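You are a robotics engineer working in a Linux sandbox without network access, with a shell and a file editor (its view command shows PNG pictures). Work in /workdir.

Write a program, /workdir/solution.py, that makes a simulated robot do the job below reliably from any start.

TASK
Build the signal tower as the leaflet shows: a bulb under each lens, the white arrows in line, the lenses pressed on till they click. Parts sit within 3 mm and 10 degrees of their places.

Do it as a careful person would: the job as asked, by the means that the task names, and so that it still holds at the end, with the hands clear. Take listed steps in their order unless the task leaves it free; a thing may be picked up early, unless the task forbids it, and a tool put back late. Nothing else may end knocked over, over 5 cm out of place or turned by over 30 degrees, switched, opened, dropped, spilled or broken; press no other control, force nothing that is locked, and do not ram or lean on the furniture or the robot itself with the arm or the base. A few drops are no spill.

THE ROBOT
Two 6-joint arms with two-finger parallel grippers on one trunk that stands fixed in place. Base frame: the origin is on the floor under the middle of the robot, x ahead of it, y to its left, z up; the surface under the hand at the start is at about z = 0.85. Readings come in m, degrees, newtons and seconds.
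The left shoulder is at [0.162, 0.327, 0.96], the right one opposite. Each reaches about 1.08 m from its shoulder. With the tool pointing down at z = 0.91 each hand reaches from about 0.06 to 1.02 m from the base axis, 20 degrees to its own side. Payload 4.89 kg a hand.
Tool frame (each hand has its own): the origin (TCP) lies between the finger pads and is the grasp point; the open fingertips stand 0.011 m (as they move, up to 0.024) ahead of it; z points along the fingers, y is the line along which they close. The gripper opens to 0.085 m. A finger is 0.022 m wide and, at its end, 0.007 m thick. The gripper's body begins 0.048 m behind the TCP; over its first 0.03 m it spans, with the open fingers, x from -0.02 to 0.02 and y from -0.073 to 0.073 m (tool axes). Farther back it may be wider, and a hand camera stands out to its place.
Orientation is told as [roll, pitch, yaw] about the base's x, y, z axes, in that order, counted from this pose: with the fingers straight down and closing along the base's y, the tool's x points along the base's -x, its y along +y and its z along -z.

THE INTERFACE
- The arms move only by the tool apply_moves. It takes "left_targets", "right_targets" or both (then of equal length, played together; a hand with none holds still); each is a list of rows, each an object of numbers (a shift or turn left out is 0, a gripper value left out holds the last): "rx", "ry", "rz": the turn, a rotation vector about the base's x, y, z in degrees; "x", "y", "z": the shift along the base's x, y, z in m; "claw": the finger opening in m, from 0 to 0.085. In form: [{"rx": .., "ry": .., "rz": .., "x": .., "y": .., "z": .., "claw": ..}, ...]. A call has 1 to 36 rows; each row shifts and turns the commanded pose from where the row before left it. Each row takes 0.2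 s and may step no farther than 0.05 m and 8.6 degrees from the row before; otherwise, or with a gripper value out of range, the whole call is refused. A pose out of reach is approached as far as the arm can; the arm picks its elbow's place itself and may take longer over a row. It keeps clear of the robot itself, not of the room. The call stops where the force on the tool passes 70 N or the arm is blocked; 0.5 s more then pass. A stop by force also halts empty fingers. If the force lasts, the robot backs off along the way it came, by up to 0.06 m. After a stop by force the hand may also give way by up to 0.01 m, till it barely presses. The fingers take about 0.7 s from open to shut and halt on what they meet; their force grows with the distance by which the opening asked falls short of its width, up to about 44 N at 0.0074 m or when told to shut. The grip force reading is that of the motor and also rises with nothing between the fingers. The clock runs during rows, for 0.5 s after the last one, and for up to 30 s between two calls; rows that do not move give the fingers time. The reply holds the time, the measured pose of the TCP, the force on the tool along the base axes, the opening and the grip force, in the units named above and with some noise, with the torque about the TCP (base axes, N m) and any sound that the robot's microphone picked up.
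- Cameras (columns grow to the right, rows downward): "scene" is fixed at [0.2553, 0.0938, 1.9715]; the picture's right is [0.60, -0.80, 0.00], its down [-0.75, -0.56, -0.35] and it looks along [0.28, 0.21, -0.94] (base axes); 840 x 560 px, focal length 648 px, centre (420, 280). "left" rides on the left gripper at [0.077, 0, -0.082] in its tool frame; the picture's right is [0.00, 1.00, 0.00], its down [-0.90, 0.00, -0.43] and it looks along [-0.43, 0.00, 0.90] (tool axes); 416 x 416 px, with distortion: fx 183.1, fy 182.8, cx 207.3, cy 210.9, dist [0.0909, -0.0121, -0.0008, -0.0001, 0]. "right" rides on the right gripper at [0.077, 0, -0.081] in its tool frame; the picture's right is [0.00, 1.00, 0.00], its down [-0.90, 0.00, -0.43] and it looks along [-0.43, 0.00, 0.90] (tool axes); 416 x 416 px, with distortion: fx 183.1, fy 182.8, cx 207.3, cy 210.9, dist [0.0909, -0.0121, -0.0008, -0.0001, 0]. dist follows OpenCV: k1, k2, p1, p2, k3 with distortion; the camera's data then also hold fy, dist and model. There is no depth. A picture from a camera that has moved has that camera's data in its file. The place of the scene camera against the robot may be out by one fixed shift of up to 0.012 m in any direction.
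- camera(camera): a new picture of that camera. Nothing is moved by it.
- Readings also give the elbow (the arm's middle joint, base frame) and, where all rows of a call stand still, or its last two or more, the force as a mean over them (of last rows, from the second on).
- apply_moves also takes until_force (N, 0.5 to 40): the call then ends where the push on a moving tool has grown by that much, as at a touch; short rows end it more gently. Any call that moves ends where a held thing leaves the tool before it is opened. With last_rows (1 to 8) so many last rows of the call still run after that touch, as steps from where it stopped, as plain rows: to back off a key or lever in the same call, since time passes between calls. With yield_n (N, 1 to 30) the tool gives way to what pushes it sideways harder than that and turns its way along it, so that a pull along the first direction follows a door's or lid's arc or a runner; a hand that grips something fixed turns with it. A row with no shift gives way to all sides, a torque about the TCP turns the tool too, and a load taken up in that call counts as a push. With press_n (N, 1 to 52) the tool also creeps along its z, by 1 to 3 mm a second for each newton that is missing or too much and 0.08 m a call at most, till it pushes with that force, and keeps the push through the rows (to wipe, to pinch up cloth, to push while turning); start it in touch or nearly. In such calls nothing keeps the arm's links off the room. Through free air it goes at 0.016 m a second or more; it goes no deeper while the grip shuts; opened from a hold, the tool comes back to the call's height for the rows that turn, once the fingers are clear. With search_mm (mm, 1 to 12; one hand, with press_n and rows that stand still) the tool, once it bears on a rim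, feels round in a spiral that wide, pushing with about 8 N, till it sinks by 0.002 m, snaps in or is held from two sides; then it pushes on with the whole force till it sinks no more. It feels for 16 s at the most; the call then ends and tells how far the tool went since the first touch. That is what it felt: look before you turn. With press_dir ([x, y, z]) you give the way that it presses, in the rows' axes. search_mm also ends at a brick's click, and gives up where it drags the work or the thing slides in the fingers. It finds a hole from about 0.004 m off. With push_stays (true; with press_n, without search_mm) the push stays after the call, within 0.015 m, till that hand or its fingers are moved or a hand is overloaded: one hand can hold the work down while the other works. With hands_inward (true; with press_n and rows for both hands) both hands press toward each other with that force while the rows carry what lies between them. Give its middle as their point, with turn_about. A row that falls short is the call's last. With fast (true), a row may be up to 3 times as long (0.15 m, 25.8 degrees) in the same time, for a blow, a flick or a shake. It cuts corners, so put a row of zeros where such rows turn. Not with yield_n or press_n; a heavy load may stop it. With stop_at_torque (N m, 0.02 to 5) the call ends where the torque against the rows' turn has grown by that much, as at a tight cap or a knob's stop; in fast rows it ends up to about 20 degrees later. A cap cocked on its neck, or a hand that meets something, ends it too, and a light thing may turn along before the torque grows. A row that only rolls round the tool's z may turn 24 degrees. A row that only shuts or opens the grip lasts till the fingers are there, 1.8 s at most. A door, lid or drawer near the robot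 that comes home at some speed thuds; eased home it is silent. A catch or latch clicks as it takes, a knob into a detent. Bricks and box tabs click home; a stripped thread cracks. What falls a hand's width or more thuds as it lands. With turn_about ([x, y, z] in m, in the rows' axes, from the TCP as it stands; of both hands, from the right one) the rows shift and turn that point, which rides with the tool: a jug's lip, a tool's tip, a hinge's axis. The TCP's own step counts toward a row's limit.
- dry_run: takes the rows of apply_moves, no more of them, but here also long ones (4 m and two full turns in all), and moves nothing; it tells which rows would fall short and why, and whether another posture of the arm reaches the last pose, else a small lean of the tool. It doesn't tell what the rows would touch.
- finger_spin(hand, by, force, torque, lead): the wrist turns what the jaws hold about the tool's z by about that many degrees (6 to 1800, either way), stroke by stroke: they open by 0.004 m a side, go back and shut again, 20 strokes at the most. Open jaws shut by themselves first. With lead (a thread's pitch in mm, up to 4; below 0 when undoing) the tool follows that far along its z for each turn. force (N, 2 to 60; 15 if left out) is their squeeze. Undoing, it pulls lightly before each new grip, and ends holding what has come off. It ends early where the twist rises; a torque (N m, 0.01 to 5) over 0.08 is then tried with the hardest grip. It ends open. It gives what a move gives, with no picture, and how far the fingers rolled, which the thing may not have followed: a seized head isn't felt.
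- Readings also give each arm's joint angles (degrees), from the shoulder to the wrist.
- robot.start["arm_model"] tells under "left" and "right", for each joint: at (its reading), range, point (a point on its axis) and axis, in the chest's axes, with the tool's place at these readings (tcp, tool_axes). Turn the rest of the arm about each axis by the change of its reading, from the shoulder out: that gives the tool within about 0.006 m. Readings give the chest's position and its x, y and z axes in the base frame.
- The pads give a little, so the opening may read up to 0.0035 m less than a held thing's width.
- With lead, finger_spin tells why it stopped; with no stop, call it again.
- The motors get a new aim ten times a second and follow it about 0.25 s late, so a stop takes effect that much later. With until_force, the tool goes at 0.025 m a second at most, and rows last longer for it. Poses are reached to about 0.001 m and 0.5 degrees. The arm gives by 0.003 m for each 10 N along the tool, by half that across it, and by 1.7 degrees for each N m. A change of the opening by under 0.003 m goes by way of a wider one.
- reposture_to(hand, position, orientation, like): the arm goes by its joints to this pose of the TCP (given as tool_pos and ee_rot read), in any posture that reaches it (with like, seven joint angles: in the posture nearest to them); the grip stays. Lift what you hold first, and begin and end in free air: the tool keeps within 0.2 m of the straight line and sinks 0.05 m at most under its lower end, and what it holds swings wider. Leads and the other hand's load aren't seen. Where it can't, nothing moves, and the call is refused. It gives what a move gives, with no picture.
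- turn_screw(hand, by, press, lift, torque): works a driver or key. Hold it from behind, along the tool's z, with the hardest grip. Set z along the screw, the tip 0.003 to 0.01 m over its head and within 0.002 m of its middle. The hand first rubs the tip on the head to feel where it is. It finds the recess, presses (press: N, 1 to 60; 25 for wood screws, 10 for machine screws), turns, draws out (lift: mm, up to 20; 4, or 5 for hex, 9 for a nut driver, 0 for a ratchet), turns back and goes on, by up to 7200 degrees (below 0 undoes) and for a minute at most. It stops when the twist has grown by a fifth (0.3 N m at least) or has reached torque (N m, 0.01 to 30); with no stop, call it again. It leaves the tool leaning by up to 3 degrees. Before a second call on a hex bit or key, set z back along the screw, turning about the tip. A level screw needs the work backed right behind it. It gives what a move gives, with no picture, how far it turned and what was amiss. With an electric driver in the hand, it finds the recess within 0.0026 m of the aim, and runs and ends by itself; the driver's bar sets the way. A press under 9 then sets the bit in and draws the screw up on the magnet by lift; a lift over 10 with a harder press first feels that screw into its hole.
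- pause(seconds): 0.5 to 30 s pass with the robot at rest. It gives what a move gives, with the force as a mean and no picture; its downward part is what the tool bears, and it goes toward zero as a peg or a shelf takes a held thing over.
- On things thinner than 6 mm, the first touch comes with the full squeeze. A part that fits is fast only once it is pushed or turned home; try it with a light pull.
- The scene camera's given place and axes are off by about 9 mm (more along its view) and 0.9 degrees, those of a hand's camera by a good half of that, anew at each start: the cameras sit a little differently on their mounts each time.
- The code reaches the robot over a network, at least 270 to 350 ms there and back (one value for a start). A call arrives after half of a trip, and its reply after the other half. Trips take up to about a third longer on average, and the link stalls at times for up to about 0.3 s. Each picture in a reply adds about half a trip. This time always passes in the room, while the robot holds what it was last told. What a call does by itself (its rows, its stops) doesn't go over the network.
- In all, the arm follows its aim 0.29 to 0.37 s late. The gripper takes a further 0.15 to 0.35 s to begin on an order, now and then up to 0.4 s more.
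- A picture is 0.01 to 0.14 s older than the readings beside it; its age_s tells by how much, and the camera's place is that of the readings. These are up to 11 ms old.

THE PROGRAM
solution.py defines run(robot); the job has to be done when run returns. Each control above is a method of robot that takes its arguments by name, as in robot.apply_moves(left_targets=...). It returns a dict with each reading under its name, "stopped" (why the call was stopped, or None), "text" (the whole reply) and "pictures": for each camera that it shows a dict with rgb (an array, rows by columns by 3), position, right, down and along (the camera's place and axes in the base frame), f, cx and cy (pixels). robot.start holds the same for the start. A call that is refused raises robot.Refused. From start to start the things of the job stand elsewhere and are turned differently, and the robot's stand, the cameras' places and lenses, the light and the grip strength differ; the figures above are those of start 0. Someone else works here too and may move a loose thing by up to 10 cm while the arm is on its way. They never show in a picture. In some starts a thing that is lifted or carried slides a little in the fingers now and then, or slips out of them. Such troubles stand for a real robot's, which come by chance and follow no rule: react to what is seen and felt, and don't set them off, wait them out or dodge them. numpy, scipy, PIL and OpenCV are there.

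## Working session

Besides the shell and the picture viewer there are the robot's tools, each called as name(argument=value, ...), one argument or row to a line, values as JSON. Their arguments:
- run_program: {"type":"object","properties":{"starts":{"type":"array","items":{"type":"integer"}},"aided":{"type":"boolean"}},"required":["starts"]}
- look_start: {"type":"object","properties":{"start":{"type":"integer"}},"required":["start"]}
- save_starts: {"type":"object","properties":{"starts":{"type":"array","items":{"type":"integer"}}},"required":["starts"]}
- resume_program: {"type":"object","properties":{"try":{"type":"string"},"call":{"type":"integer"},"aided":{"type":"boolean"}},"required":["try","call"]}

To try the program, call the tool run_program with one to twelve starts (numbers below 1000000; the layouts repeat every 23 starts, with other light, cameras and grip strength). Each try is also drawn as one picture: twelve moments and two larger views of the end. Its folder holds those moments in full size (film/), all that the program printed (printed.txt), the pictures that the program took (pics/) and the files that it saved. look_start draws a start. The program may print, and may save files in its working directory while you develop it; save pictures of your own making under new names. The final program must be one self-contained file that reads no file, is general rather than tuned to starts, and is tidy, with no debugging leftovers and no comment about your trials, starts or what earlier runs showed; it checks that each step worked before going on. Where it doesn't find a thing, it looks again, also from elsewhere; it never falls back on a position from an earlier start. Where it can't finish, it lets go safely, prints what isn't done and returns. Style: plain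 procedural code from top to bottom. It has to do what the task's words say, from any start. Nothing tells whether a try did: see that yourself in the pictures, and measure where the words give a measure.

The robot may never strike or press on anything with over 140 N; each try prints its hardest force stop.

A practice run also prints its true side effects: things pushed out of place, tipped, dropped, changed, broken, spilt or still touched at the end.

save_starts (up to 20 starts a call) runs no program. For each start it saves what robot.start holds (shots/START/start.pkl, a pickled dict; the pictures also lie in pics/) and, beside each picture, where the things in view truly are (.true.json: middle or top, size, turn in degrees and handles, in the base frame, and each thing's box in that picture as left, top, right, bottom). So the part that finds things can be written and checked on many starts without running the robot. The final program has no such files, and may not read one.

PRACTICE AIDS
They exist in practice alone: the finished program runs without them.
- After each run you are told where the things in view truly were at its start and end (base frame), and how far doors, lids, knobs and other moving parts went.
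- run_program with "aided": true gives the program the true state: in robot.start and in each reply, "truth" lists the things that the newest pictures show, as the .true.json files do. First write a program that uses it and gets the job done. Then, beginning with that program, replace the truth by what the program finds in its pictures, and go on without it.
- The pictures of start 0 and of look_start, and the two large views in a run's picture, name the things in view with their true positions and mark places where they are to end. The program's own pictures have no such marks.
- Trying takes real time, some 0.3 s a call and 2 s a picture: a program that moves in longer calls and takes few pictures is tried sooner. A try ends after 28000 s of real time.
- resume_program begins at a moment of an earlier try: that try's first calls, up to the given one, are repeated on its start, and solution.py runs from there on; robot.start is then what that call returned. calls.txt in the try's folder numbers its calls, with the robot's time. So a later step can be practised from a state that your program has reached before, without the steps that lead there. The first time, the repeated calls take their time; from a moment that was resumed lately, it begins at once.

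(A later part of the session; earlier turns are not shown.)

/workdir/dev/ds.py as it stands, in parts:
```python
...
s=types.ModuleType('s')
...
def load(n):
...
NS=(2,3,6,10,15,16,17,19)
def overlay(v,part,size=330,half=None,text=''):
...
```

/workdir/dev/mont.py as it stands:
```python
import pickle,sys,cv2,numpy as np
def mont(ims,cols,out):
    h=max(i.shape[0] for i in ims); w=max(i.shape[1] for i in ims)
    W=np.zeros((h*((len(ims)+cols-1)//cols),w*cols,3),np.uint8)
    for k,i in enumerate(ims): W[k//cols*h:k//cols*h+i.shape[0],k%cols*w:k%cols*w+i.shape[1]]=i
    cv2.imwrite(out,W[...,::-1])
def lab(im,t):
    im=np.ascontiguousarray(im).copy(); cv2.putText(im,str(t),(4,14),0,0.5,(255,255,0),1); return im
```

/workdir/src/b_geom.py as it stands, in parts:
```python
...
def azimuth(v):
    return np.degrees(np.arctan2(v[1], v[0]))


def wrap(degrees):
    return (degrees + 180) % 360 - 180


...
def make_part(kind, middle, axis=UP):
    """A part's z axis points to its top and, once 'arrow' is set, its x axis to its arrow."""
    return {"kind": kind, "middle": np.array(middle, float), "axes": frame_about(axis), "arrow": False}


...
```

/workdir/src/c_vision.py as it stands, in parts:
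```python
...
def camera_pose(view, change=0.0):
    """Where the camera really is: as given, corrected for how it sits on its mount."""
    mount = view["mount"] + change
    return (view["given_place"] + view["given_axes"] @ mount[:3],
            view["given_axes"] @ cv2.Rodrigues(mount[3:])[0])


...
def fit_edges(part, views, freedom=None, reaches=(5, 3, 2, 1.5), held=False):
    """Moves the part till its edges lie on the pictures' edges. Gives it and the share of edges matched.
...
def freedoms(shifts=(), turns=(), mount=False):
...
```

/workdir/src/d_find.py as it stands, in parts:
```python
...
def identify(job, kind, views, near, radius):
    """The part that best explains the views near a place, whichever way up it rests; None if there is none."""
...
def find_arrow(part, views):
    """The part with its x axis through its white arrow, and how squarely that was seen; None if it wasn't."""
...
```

```bash
cd /workdir && cat > dev/t7.py <<'E'
from ds import *
ims=[]
for n in NS:
    job,V,D=load(n)
    vs=[v for v in V if v['tag'] in('foot','survey')]
    foot=s.make_part('foot',D['origin']+[0,0,0.012+0.0415])
    foot,m=s.fit_edges(foot,vs,s.freedoms(np.eye(3)*0.01),reaches=(5,3,2,1.5))
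    o=[]
    for w in [[v] for v in vs]+[vs[5:]]:
        a,f=s.find_arrow(foot,w)
        o.append('-' if a is None else '%.1f(%.2f,%.1f)'%(s.wrap(s.azimuth(a['axes'][:,0])-D['yaw']-180),a['dbg'].max(),f))
    print(n,'foot',*o)
    for tag in dict.fromkeys(v['tag'] for v in V):
        k=tag[:-1]
        if k not in('green','orange','red'): continue
        o=[]
        for v in [v for v in V if v['tag']==tag]:
            t=[t for t in v['truth'] if t['name'].startswith(k)]
            if not t: continue
            t=t[0]
            p=s.identify(job,k,[v],np.array(t['centre']),0.012)
            if p is None: o.append('nofit'); continue
            a,f=s.find_arrow(p,[v]); 
            rel=s.wrap(t['yaw']-90-s.azimuth(s.camera_pose(v)[0]-p['middle']))
            o.append('[rel %d] '%rel+('-' if a is None else '%.1f(%.2f,%.1f)'%(s.wrap(s.azimuth(a['axes'][:,0])-t['yaw']+90),a['dbg'].max(),f)))
            if abs(rel)<70 and len(ims)<24: ims.append(overlay(v,p,250,text=f'{n} {o[-1]}'))
        print('    ',k,'tilt',t['tilt'],*o)
mont(ims,6,'/workdir/v/a.png')
E
cd dev && python3 t7.py
```

```text
2 foot 1.6(0.44,0.4) 0.7(0.53,0.6) -2.7(0.41,0.4) - - - 1.6(0.41,0.4) 0.3(0.54,0.7) - - 1.0(0.51,0.7)
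     green tilt 0 [rel -38] -0.6(0.29,0.4) [rel -158] - [rel 81] -
     orange tilt 0 [rel -173] - [rel -68] - [rel 51] 0.5(0.34,0.3)
     red tilt 0 [rel -140] - [rel 99] - [rel -20] -0.3(0.41,0.4)
3 foot 1.9(0.45,0.5) 0.3(0.49,0.6) -2.5(0.37,0.5) - - - 1.1(0.39,0.4) 0.2(0.55,0.7) - - 0.6(0.50,0.7)
     green tilt 18 [rel -80] - [rel 174] - [rel 54] -
     orange tilt 0 [rel 136] - [rel -103] - [rel 16] 0.5(0.52,0.5)
     red tilt 0 [rel -175] - [rel 64] - [rel -56] -
6 foot 2.6(0.34,0.4) 0.7(0.43,0.6) -2.0(0.28,0.4) - - - 2.2(0.35,0.4) 0.0(0.54,0.7) - - 1.0(0.48,0.7)
     green tilt 21 [rel 29] 2.6(0.40,0.5) nofit [rel 150] -
     orange tilt 0 [rel -166] - [rel -23] -0.2(0.31,0.5) [rel 96] -
     red tilt 0 [rel 112] - [rel -7] 0.1(0.42,0.5) [rel -126] -
10 foot 2.3(0.34,0.4) -0.3(0.41,0.6) -2.7(0.22,0.4) - - - 1.6(0.32,0.4) -0.2(0.52,0.7) - - 0.6(0.45,0.7)
     green tilt 0 [rel -162] - [rel 105] - [rel -14] 0.3(0.37,0.6)
     orange tilt 0 [rel 64] - [rel -174] - [rel -54] -
     red tilt 180 [rel -20] - [rel -140] - [rel 114] -
15 foot 1.7(0.44,0.5) 0.1(0.51,0.6) -2.2(0.42,0.4) - - - 1.6(0.45,0.4) 0.0(0.54,0.7) - - 0.8(0.53,0.7)
     green tilt 0 [rel -58] - [rel -177] - [rel 62] -
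     orange tilt 0 [rel -157] - [rel -38] -0.9(0.36,0.4) [rel 83] -
     red tilt 0 [rel -111] - [rel 128] - [rel 8] -0.2(0.47,0.5)
16 foot 0.5(0.52,0.7) -0.4(0.48,0.7) - - - - 1.6(0.42,0.5) 0.8(0.51,0.8) 0.3(0.48,0.4) 0.4(0.22,0.2) 1.0(0.49,0.8)
     green tilt 0 [rel 153] - [rel -40] - [rel -92] -
     orange tilt 16 [rel -120] - [rel -91] - [rel -46] -2.6(0.40,0.6)
     red tilt 0 [rel 157] - [rel 35] - [rel -81] -
17 foot 2.5(0.29,0.4) -0.2(0.38,0.6) -2.5(0.23,0.5) - - - 2.0(0.32,0.4) -0.0(0.51,0.7) - - 0.8(0.44,0.7)
     green tilt 0 [rel -149] - [rel 90] - [rel -28] -0.0(0.28,0.5)
     orange tilt 0 [rel -94] - [rel 26] 0.6(0.27,0.5) [rel 146] -
     red tilt 0 [rel -174] - [rel 65] - [rel -54] -
19 foot - 0.0(0.44,0.6) -2.4(0.34,0.4) - - - 0.8(0.51,0.5) -0.1(0.53,0.7) - - 0.4(0.56,0.7)
     green tilt 0 [rel -95] - [rel 145] - [rel 24] -0.1(0.34,0.5)
     orange tilt 0 [rel 139] - [rel 170] - [rel -129] -
     red tilt 180 [rel 51] - [rel -25] - [rel -143] -179.8(0.40,0.4)
```

View /workdir/v/a.png

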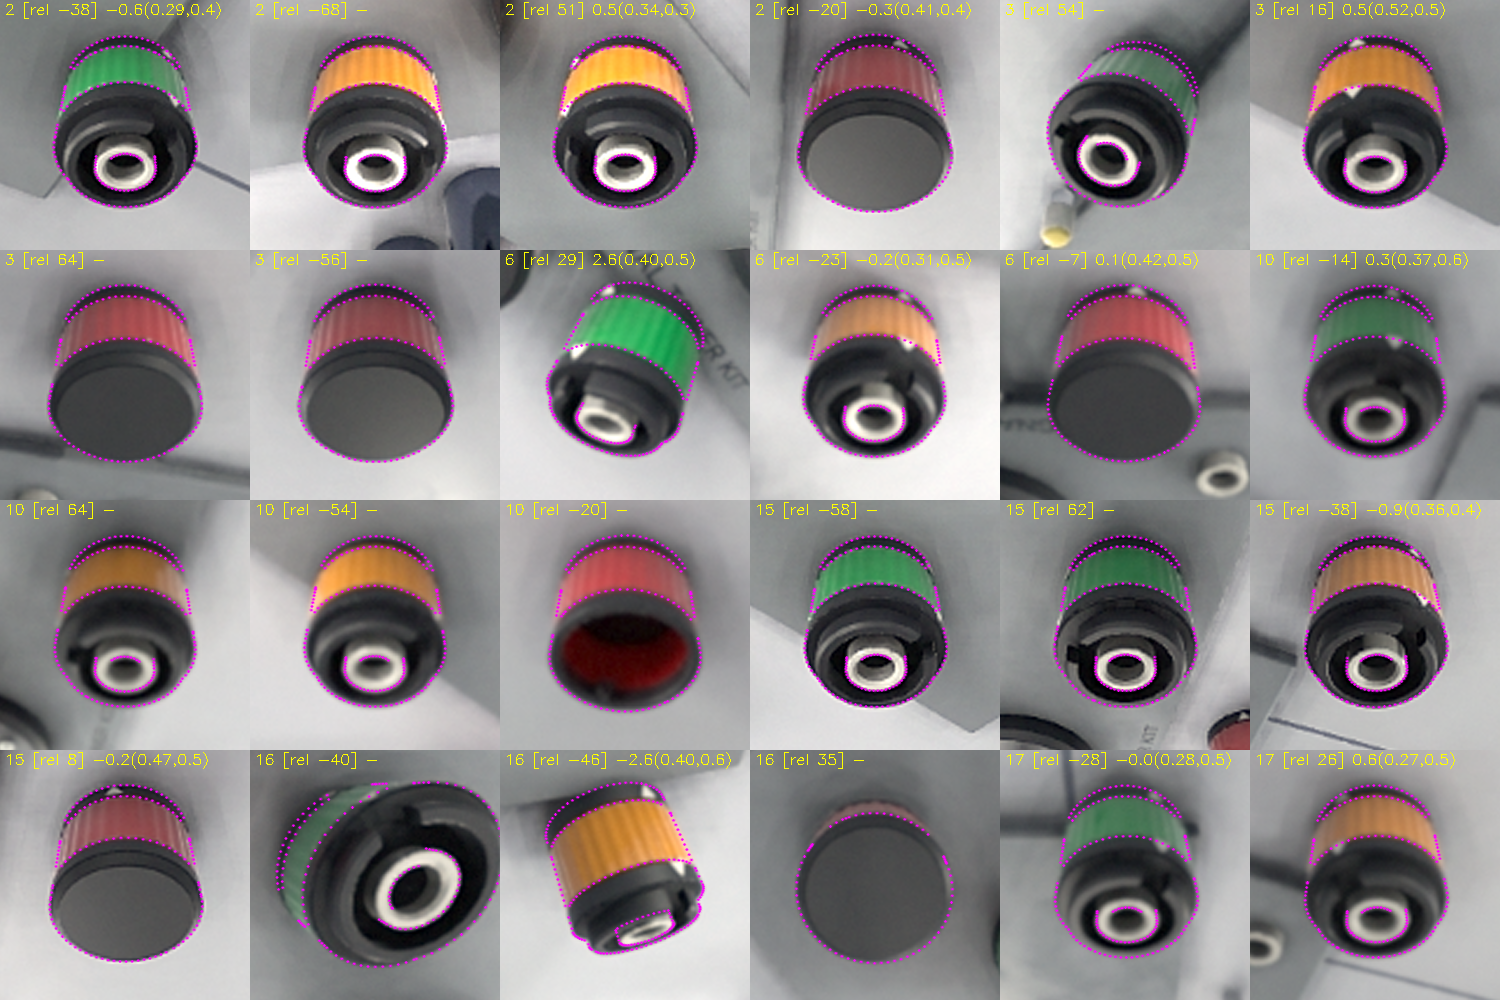

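```bash
cd /workdir && cat dev/base.py dev/e2.py && cut -c1-260 runs/006_start0/printed.txt | head -70; grep err runs/007_start2/printed.txt runs/007_start16/printed.txt
```

```text
import numpy as np, cv2, pickle, time
from scipy.spatial.transform import Rotation as Rot
DOWN = np.diag([-1.0, 1.0, -1.0])
S = {}
def rot(axis, deg):
    return Rot.from_euler(axis, deg, degrees=True).as_matrix()
def pose(r, hand):
    return np.array(r[hand+'_tool_pos']), Rot.from_euler('xyz', r[hand+'_ee_rot'], degrees=True).as_matrix() @ DOWN
def att(yaw, lean=0):
    return rot('z', yaw) @ rot('y', lean) @ DOWN
def go(robot, hand, p, R, claw=None, step=0.04, ang=8.0, hold=0, **kw):
    p0, R0 = S.get('cmd'+hand) or pose(S['r'], hand)
    d = np.array(p) - p0
    w = Rot.from_matrix(R @ R0.T).as_rotvec(degrees=True)
    n = int(max(1, np.ceil(np.linalg.norm(d)/step), np.ceil(np.linalg.norm(w)/ang)))
    row = dict(zip(['x','y','z','rx','ry','rz'], map(float, np.r_[d, w]/n)))
    if claw is not None: row['claw'] = claw
    rows = [row]*n + [{'x':0.0}]*hold
    while rows:
        r = robot.apply_moves(**{hand+'_targets': rows[:36]}, **kw); rows = rows[36:]
    S['r'] = r; S['cmd'+hand] = (np.array(p), R)
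    if r['stopped']: print('STOP', r['stopped']); S['cmd'+hand]=None
    return r
LOG = []
def shot(robot, hand, tag):
    r = robot.camera(camera=hand)
    LOG.append((tag, r))
    return r
def save():
    pickle.dump(LOG, open('log.pkl','wb'))
def tr(robot,h,name):
    r=shot(robot,h,name)
    print('   T',name,[(t['name'][:5],t['centre'],t['yaw'],t['tilt']) for t in r['truth'] if name in t['name']])
    return [t for t in r['truth'] if name in t['name']]
KNOWN=None
def pr(tag,r,h='left'):
    extra={k:v for k,v in r.items() if not k.startswith(('left','right','chest')) and k not in ('text','truth','pictures','time') and v}
    print(tag,r['time'],r[h+'_tool_pos'],r[h+'_ee_rot'],r[h+'_contact_force'],r[h+'_wrist_torque'],r[h+'_finger_gap'],r[h+'_grasp_force'],extra)
def run(robot):
    S['r'] = robot.start
    h='left'
    go(robot,h,[0.45,0.28,1.15],att(0))
    for yaw,claw in ((0,0.085),(90,0.085),(90,0.03)):
        go(robot,h,[0.45,0.28,1.15],att(yaw),claw=claw,hold=3)
        go(robot,'right',[0.45,0.08,1.26],att(90,-64.5),hold=3); shot(robot,'right','grip'); LOG[-1][1]['state']=S['r']
    go(robot,'right',[0.35,-0.3,1.2],att(0))
    go(robot,h,[0.43,0.395,1.0],att(90),claw=0.04)
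    go(robot,h,[0.43,0.395,0.92],att(90),hold=2)
    b=min(tr(robot,h,'bulb'),key=lambda t:np.hypot(t['centre'][0]-0.43,t['centre'][1]-0.395))
    p=np.array(b['centre'])+[0,0,0.0195]
    go(robot,h,p+[0,0,0.04],att(90))
    pr('down',go(robot,h,p,att(90),step=0.01,hold=2))
    pr('shut',go(robot,h,p,att(90),claw=0.0,hold=2)); tr(robot,h,'bulb')
    pr('up',go(robot,h,[p[0],p[1],1.0],att(90))); tr(robot,h,'bulb')
    F=np.array([0.53,0.37,0])
    for off in (0.003,0.002,0.001,0.0):
        pr('over %g'%off,go(robot,h,F+[off,0,0.985],att(0),hold=3)); tr(robot,h,'bulb')
        pr(' in',go(robot,h,F+[off,0,0.966],att(0),step=0.001,until_force=4))
        pr(' p',robot.pause(seconds=0.5))
    tr(robot,h,'bulb')
    r=robot.apply_moves(left_targets=[{'x':0}]*8,press_n=15); S['r']=r; S['cmdleft']=None; pr('press',r)
    p,R=pose(r,h)
    pr('pull',go(robot,h,p+[0,0,0.004],R,step=0.001,until_force=4,hold=2)); tr(robot,h,'bulb')
    pr('back',go(robot,h,p,R,step=0.001,hold=2))
    pr('open',go(robot,h,p,R,claw=0.04)); tr(robot,h,'bulb')
    go(robot,h,F+[0,0,1.03],att(0)); tr(robot,h,'bulb')
    go(robot,h,[0.505,0.177,1.03],att(95),claw=0.075)
    go(robot,h,[0.505,0.177,0.96],att(95))
    g=tr(robot,h,'green')[0]
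    p=np.array(g['centre'])+[0,0,0.006]; y=g['yaw']+90
    go(robot,h,p+[0,0,0.06],att(y),hold=2); tr(robot,h,'green')
    pr('down',go(robot,h,p,att(y),step=0.01,hold=2)); tr(robot,h,'green')
    pr('shut',go(robot,h,p,att(y),claw=0.0,hold=2)); tr(robot,h,'green')
    pr('up',go(robot,h,[p[0],p[1],1.02],att(y))); tr(robot,h,'green')
    go(robot,h,F+[0,0,1.02],att(0))
    for off,dy in ((0.003,0),(0.0015,0),(0,12),(0,6),(0,0)):
        pr('over %g %g'%(off,dy),go(robot,h,F+[off,0,0.98],att(dy),step=0.01,hold=3)); tr(robot,h,'green')
        pr(' in',go(robot,h,F+[off,0,0.962],att(dy),step=0.001,until_force=4))
        pr(' p',robot.pause(seconds=0.5))
    for n in (8,15,22,30,40):
        r=robot.apply_moves(left_targets=[{'x':0}]*6,press_n=n); S['r']=r; S['cmdleft']=None; pr('press %d'%n,r)
        if 'click' in r['text']: print(r['text'])
    tr(robot,h,'green')
    p,R=pose(r,h)
    pr('pull',go(robot,h,p+[0,0,0.004],R,step=0.0005,until_force=5,hold=2)); tr(robot,h,'green')
    pr('back',go(robot,h,p,R,step=0.001,hold=2))
    pr('open',go(robot,h,p,R,claw=0.075))
    go(robot,h,F+[0,0,1.04],att(0)); tr(robot,h,'green')
    save()
   T bulb [('bulb', [0.43, 0.395, 0.865], -52.0, 0), ('bulb', [0.631, 0.448, 0.865], -59.0, 0), ('bulb', [0.404, 0.235, 0.865], -93.0, 0)]
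down 32.7 [0.4303, 0.3941, 0.8844] [0.1, 0.0, 89.9] [0.2, 0.3, -0.2] [0.01, 0.0, -0.01] 0.0403 0.0 {}
shut 35.1 [0.4307, 0.3941, 0.886] [-0.1, 0.0, 89.9] [1.5, -0.5, 3.4] [-0.04, -0.01, -0.03] 0.0159 44.0 {}
   T bulb [('bulb', [0.431, 0.395, 0.865], -53.0, 1), ('bulb', [0.631, 0.448, 0.865], -59.0, 0), ('bulb', [0.404, 0.235, 0.865], -93.0, 0)]
up 37.2 [0.4302, 0.3949, 1.0006] [0.1, 0.0, 89.9] [-0.4, 0.0, 0.9] [-0.01, -0.01, -0.04] 0.0159 44.3 {}
   T bulb [('bulb', [0.43, 0.396, 0.98], -53.0, 1), ('bulb', [0.631, 0.448, 0.865], -59.0, 0), ('bulb', [0.404, 0.235, 0.865], -93.0, 0)]
over 0.003 41.7 [0.5317, 0.3699, 0.9852] [0.0, -0.1, -0.1] [0.5, 0.1, -0.5] [-0.02, -0.02, -0.02] 0.0159 43.7 {}
   T bulb [('bulb', [0.532, 0.37, 0.964], -143.0, 1), ('bulb', [0.631, 0.448, 0.865], -59.0, 0), ('bulb', [0.404, 0.235, 0.865], -93.0, 0)]
STOP stopped in row 6 (left hand): the force on the tool changed by as much as was asked; the commanded pose now lies on the row's line, as far along as the tool got
 in 44.3 [0.5325, 0.3695, 0.9811] [0.0, -0.1, -0.1] [-0.1, 0.4, 1.3] [-0.03, 0.01, 0.0] 0.0159 43.4 {'stopped': "stopped in row 6 (left hand): the force on the tool changed by as much as was asked; the commanded pose now lies on the row's line, as far along as
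 p 45.6 [0.5324, 0.3694, 0.9811] [0.0, -0.1, -0.1] [-0.3, -0.1, 0.3] [0.01, 0.0, -0.02] 0.0159 43.6 {}
over 0.002 47.4 [0.5328, 0.3708, 0.9853] [0.0, -0.1, -0.1] [0.2, 0.0, 0.6] [-0.02, 0.02, 0.02] 0.0158 43.8 {}
   T bulb [('bulb', [0.534, 0.371, 0.964], -143.0, 1), ('bulb', [0.631, 0.448, 0.865], -59.0, 0), ('bulb', [0.404, 0.235, 0.865], -93.0, 0)]
STOP stopped in row 8 (left hand): the force on the tool changed by as much as was asked; the commanded pose now lies on the row's line, as far along as the tool got
 in 50.3 [0.5317, 0.3704, 0.9808] [0.0, -0.1, -0.1] [-0.1, -0.6, 0.7] [0.0, 0.01, -0.02] 0.0158 44.3 {'stopped': "stopped in row 8 (left hand): the force on the tool changed by as much as was asked; the commanded pose now lies on the row's line, as far along a
 p 51.6 [0.5325, 0.371, 0.981] [0.0, -0.1, -0.1] [0.5, 0.0, 1.4] [0.0, -0.02, 0.04] 0.0158 43.7 {}
over 0.001 53.4 [0.5317, 0.3702, 0.9851] [0.0, -0.1, -0.1] [0.7, 0.2, -1.6] [-0.02, 0.02, -0.03] 0.0158 43.8 {}
   T bulb [('bulb', [0.533, 0.37, 0.964], -143.0, 1), ('bulb', [0.631, 0.448, 0.865], -59.0, 0), ('bulb', [0.404, 0.235, 0.865], -93.0, 0)]
STOP stopped in row 8 (left hand): the force on the tool changed by as much as was asked; the commanded pose now lies on the row's line, as far along as the tool got
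 in 56.4 [0.5309, 0.3697, 0.9797] [0.0, -0.1, -0.1] [-1.0, -0.4, 0.8] [-0.01, -0.01, 0.0] 0.0158 44.0 {'stopped': "stopped in row 8 (left hand): the force on the tool changed by as much as was asked; the commanded pose now lies on the row's line, as far along 
 p 57.7 [0.5309, 0.3697, 0.9798] [0.0, -0.1, -0.1] [0.1, -0.6, 0.6] [-0.01, 0.0, -0.02] 0.0158 43.7 {}
over 0 59.5 [0.5304, 0.3702, 0.9854] [0.0, -0.1, 0.4] [-0.1, 0.2, 0.1] [0.02, 0.0, 0.0] 0.0158 43.6 {}
   T bulb [('bulb', [0.531, 0.37, 0.964], -142.0, 1), ('bulb', [0.631, 0.448, 0.865], -59.0, 0), ('bulb', [0.404, 0.235, 0.865], -93.0, 0)]
STOP stopped in row 10 (left hand): the force on the tool changed by as much as was asked; the commanded pose now lies on the row's line, as far along as the tool got
 in 62.8 [0.5303, 0.3701, 0.9791] [0.0, 0.0, 0.4] [-1.4, -1.0, 1.5] [-0.02, 0.0, 0.04] 0.0158 43.6 {'stopped': "stopped in row 10 (left hand): the force on the tool changed by as much as was asked; the commanded pose now lies on the row's line, as far along as
 p 64.2 [0.5304, 0.3701, 0.9793] [0.0, -0.1, 0.4] [-0.1, -0.3, -0.3] [-0.01, 0.02, -0.02] 0.0158 43.3 {}
   T bulb [('bulb', [0.531, 0.37, 0.958], -142.0, 0), ('bulb', [0.631, 0.448, 0.865], -59.0, 0), ('bulb', [0.404, 0.235, 0.865], -93.0, 0)]
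press 67.2 [0.5302, 0.37, 0.973] [-0.1, 0.1, 0.4] [-2.4, -0.3, 12.4] [0.0, 0.06, -0.01] 0.0158 43.9 {}
STOP stopped in row 3 (left hand): the force on the tool changed by as much as was asked; the commanded pose now lies on the row's line, as far along as the tool got
pull 68.6 [0.5302, 0.3699, 0.9731] [-0.1, 0.2, 0.4] [-0.1, 0.1, 1.1] [-0.01, 0.02, 0.0] 0.0158 43.4 {'stopped': "stopped in row 3 (left hand): the force on the tool changed by as much as was asked; the commanded pose now lies on the row's line, as far along as
   T bulb [('bulb', [0.531, 0.37, 0.952], -142.0, 0), ('bulb', [0.631, 0.448, 0.865], -59.0, 0), ('bulb', [0.404, 0.235, 0.865], -93.0, 0)]
back 70.7 [0.5302, 0.3699, 0.9731] [-0.1, 0.2, 0.4] [-0.4, 0.5, 0.3] [0.01, 0.0, -0.05] 0.0158 43.5 {}
open 72.5 [0.5308, 0.3704, 0.9724] [-0.1, 0.2, 0.4] [0.2, 0.3, 0.2] [0.01, -0.02, -0.04] 0.0404 0.0 {}
   T bulb [('bulb', [0.531, 0.37, 0.952], -143.0, 0), ('bulb', [0.631, 0.448, 0.865], -59.0, 0), ('bulb', [0.404, 0.235, 0.865], -93.0, 0)]
   T bulb [('bulb', [0.531, 0.37, 0.952], -143.0, 0), ('bulb', [0.631, 0.448, 0.865], -59.0, 0), ('bulb', [0.404, 0.235, 0.865], -93.0, 0)]
   T green [('green', [0.505, 0.177, 0.886], 5.0, 0)]
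   T green [('green', [0.505, 0.177, 0.886], 5.0, 0)]
down 85.0 [0.5051, 0.1771, 0.8914] [0.1, 0.1, 95.0] [0.4, -0.2, 0.4] [-0.01, -0.01, 0.0] 0.0754 0.0 {}
   T green [('green', [0.505, 0.177, 0.886], 5.0, 0)]
shut 88.5 [0.5051, 0.1771, 0.8915] [0.1, 0.1, 95.0] [1.0, 0.0, 0.6] [-0.02, 0.0, 0.01] 0.049 43.6 {}
   T green [('green', [0.505, 0.177, 0.886], 5.0, 0)]
up 90.8 [0.5035, 0.176, 1.0182] [0.2, 0.0, 95.0] [0.8, 0.4, 0.2] [-0.01, -0.03, -0.01] 0.049 44.0 {}
   T green [('green', [0.504, 0.176, 1.013], 5.0, 0)]
over 0.003 0 97.3 [0.5329, 0.3699, 0.9798] [0.0, 0.2, 0.1] [-0.6, 0.4, -0.1] [0.02, -0.02, -0.01] 0.049 43.3 {}
   T green [('green', [0.533, 0.37, 0.974], -90.0, 0)]
STOP stopped in row 10 (left hand): the force on the tool changed by as much as was asked; the commanded pose now lies on the row's line, as far along as the tool got
 in 100.6 [0.5329, 0.3703, 0.9735] [0.0, 0.2, 0.1] [0.4, 0.6, -0.4] [0.0, 0.04, 0.0] 0.049 43.5 {'stopped': "stopped in row 10 (left hand): the force on the tool changed by as much as was asked; the commanded pose now lies on the row's line, as far along as th
 p 102.0 [0.5329, 0.3703, 0.9735] [0.0, 0.2, 0.1] [-1.4, 1.4, 0.6] [-0.05, 0.0, 0.01] 0.049 43.5 {}
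over 0.0015 0 103.8 [0.5321, 0.3698, 0.9801] [0.0, 0.2, 0.1] [0.2, 0.3, -0.8] [-0.02, 0.0, -0.03] 0.049 43.2 {}
   T green [('green', [0.532, 0.37, 0.975], -90.0, 0)]
STOP stopped in row 15 (left hand): the force on the tool changed by as much as was asked; the commanded pose now lies on the row's line, as far along as the tool got
 in 108.3 [0.5315, 0.3699, 0.9677] [0.0, 0.2, 0.1] [-2.4, -0.4, 0.8] [0.03, 0.05, 0.0] 0.049 43.4 {'stopped': "stopped in row 15 (left hand): the force on the tool changed by as much as was asked; the commanded pose now lies on the row's line, as far along as 
 p 109.7 [0.5318, 0.3698, 0.9677] [0.1, 0.4, 0.1] [-3.0, 1.3, -0.5] [-0.01, 0.06, 0.0] 0.049 43.6 {}
over 0 12 111.8 [0.5304, 0.369, 0.9804] [0.0, -0.2, 11.6] [0.4, -0.1, -0.4] [0.02, 0.01, -0.01] 0.049 43.6 {}
   T green [('green', [0.53, 0.369, 0.975], -78.0, 0)]
STOP stopped in row 11 (left hand): the force on the tool changed by as much as was asked; the commanded pose now lies on the row's line, as far along as the tool got
 in 115.2 [0.5305, 0.3691, 0.9736] [0.0, -0.2, 11.6] [-0.2, 0.1, 0.9] [-0.01, 0.0, -0.03] 0.049 44.1 {'stopped': "stopped in row 11 (left hand): the force on the tool changed by as much as was asked; the commanded pose now lies on the row's line, as far along 
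 p 116.6 [0.5305, 0.3691, 0.9736] [0.0, -0.2, 11.6] [-0.9, 0.0, 0.8] [-0.01, 0.0, 0.02] 0.049 43.8 {}
over 0 6 118.3 [0.5291, 0.3707, 0.9797] [0.0, -0.2, 6.2] [-0.4, -0.5, -1.0] [0.04, -0.02, 0.03] 0.049 43.6 {}
   T green [('green', [0.529, 0.371, 0.974], -84.0, 0)]
STOP stopped in row 18 (left hand): the force on the tool changed by as much as was asked; the commanded pose now lies on the row's line, as far along as the tool got
 in 123.1 [0.5304, 0.3701, 0.9667] [0.0, 0.0, 6.2] [0.8, -2.8, -1.3] [0.04, 0.1, 0.0] 0.049 43.4 {'stopped': "stopped in row 18 (left hand): the force on the tool changed by as much as was asked; the commanded pose now lies on the row's line, as far along as t
 p 124.5 [0.5304, 0.3701, 0.9667] [0.0, 0.0, 6.2] [0.5, -2.6, -2.2] [0.05, 0.09, -0.05] 0.049 43.6 {}
over 0 0 126.5 [0.5297, 0.3702, 0.9807] [0.1, -0.1, -0.1] [-0.5, -0.7, -0.1] [0.02, 0.01, -0.02] 0.049 43.5 {'heard': 'pop'}
   T green [('green', [0.53, 0.37, 0.975], -90.0, 0)]
STOP stopped in row 19 (left hand): the force on the tool changed by as much as was asked; the commanded pose now lies on the row's line, as far along as the tool got
 in 131.5 [0.5303, 0.37, 0.9668] [0.1, 0.0, -0.1] [2.8, -1.6, -1.3] [0.05, 0.05, -0.01] 0.049 43.7 {'stopped': "stopped in row 19 (left hand): the force on the tool changed by as much as was asked; the commanded pose now lies on the row's line, as far along as
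 p 132.9 [0.5303, 0.37, 0.9668] [0.1, 0.0, -0.1] [1.4, -1.3, -1.7] [-0.01, 0.04, 0.04] 0.049 43.5 {}
press 8 135.2 [0.5303, 0.3701, 0.9667] [0.0, -0.1, -0.1] [0.9, -3.7, 7.1] [-0.02, 0.13, -0.01] 0.049 43.9 {}
press 15 137.3 [0.5303, 0.3701, 0.9667] [0.0, -0.1, -0.2] [-0.7, -2.9, 14.3] [-0.04, 0.14, -0.06] 0.049 43.6 {}
runs/007_start2/printed.txt:  err [-0.4  0.1 -0.3] [0. 0. 0.]
runs/007_start2/printed.txt:  err [ 0.4  0.2 -0.1] [-0.1  0.  -0. ]
runs/007_start2/printed.txt:  err [0.5 0.2 0.7] [0. 0. 0.]
runs/007_start2/printed.txt:  err [-0.5 -0.8 -0.3] [-0.1  0.  -0. ]
runs/007_start16/printed.txt:  err [-0.7 -1.2  0.1] [0. 0. 0.]
runs/007_start16/printed.txt:  err [0.7 0.2 0.1] [0. 0. 0.]
runs/007_start16/printed.txt:  err [ 0.2 -0.6  0.3] [0. 0. 0.]
runs/007_start16/printed.txt:  err [0.  0.9 0.2] [0. 0. 0.]
```

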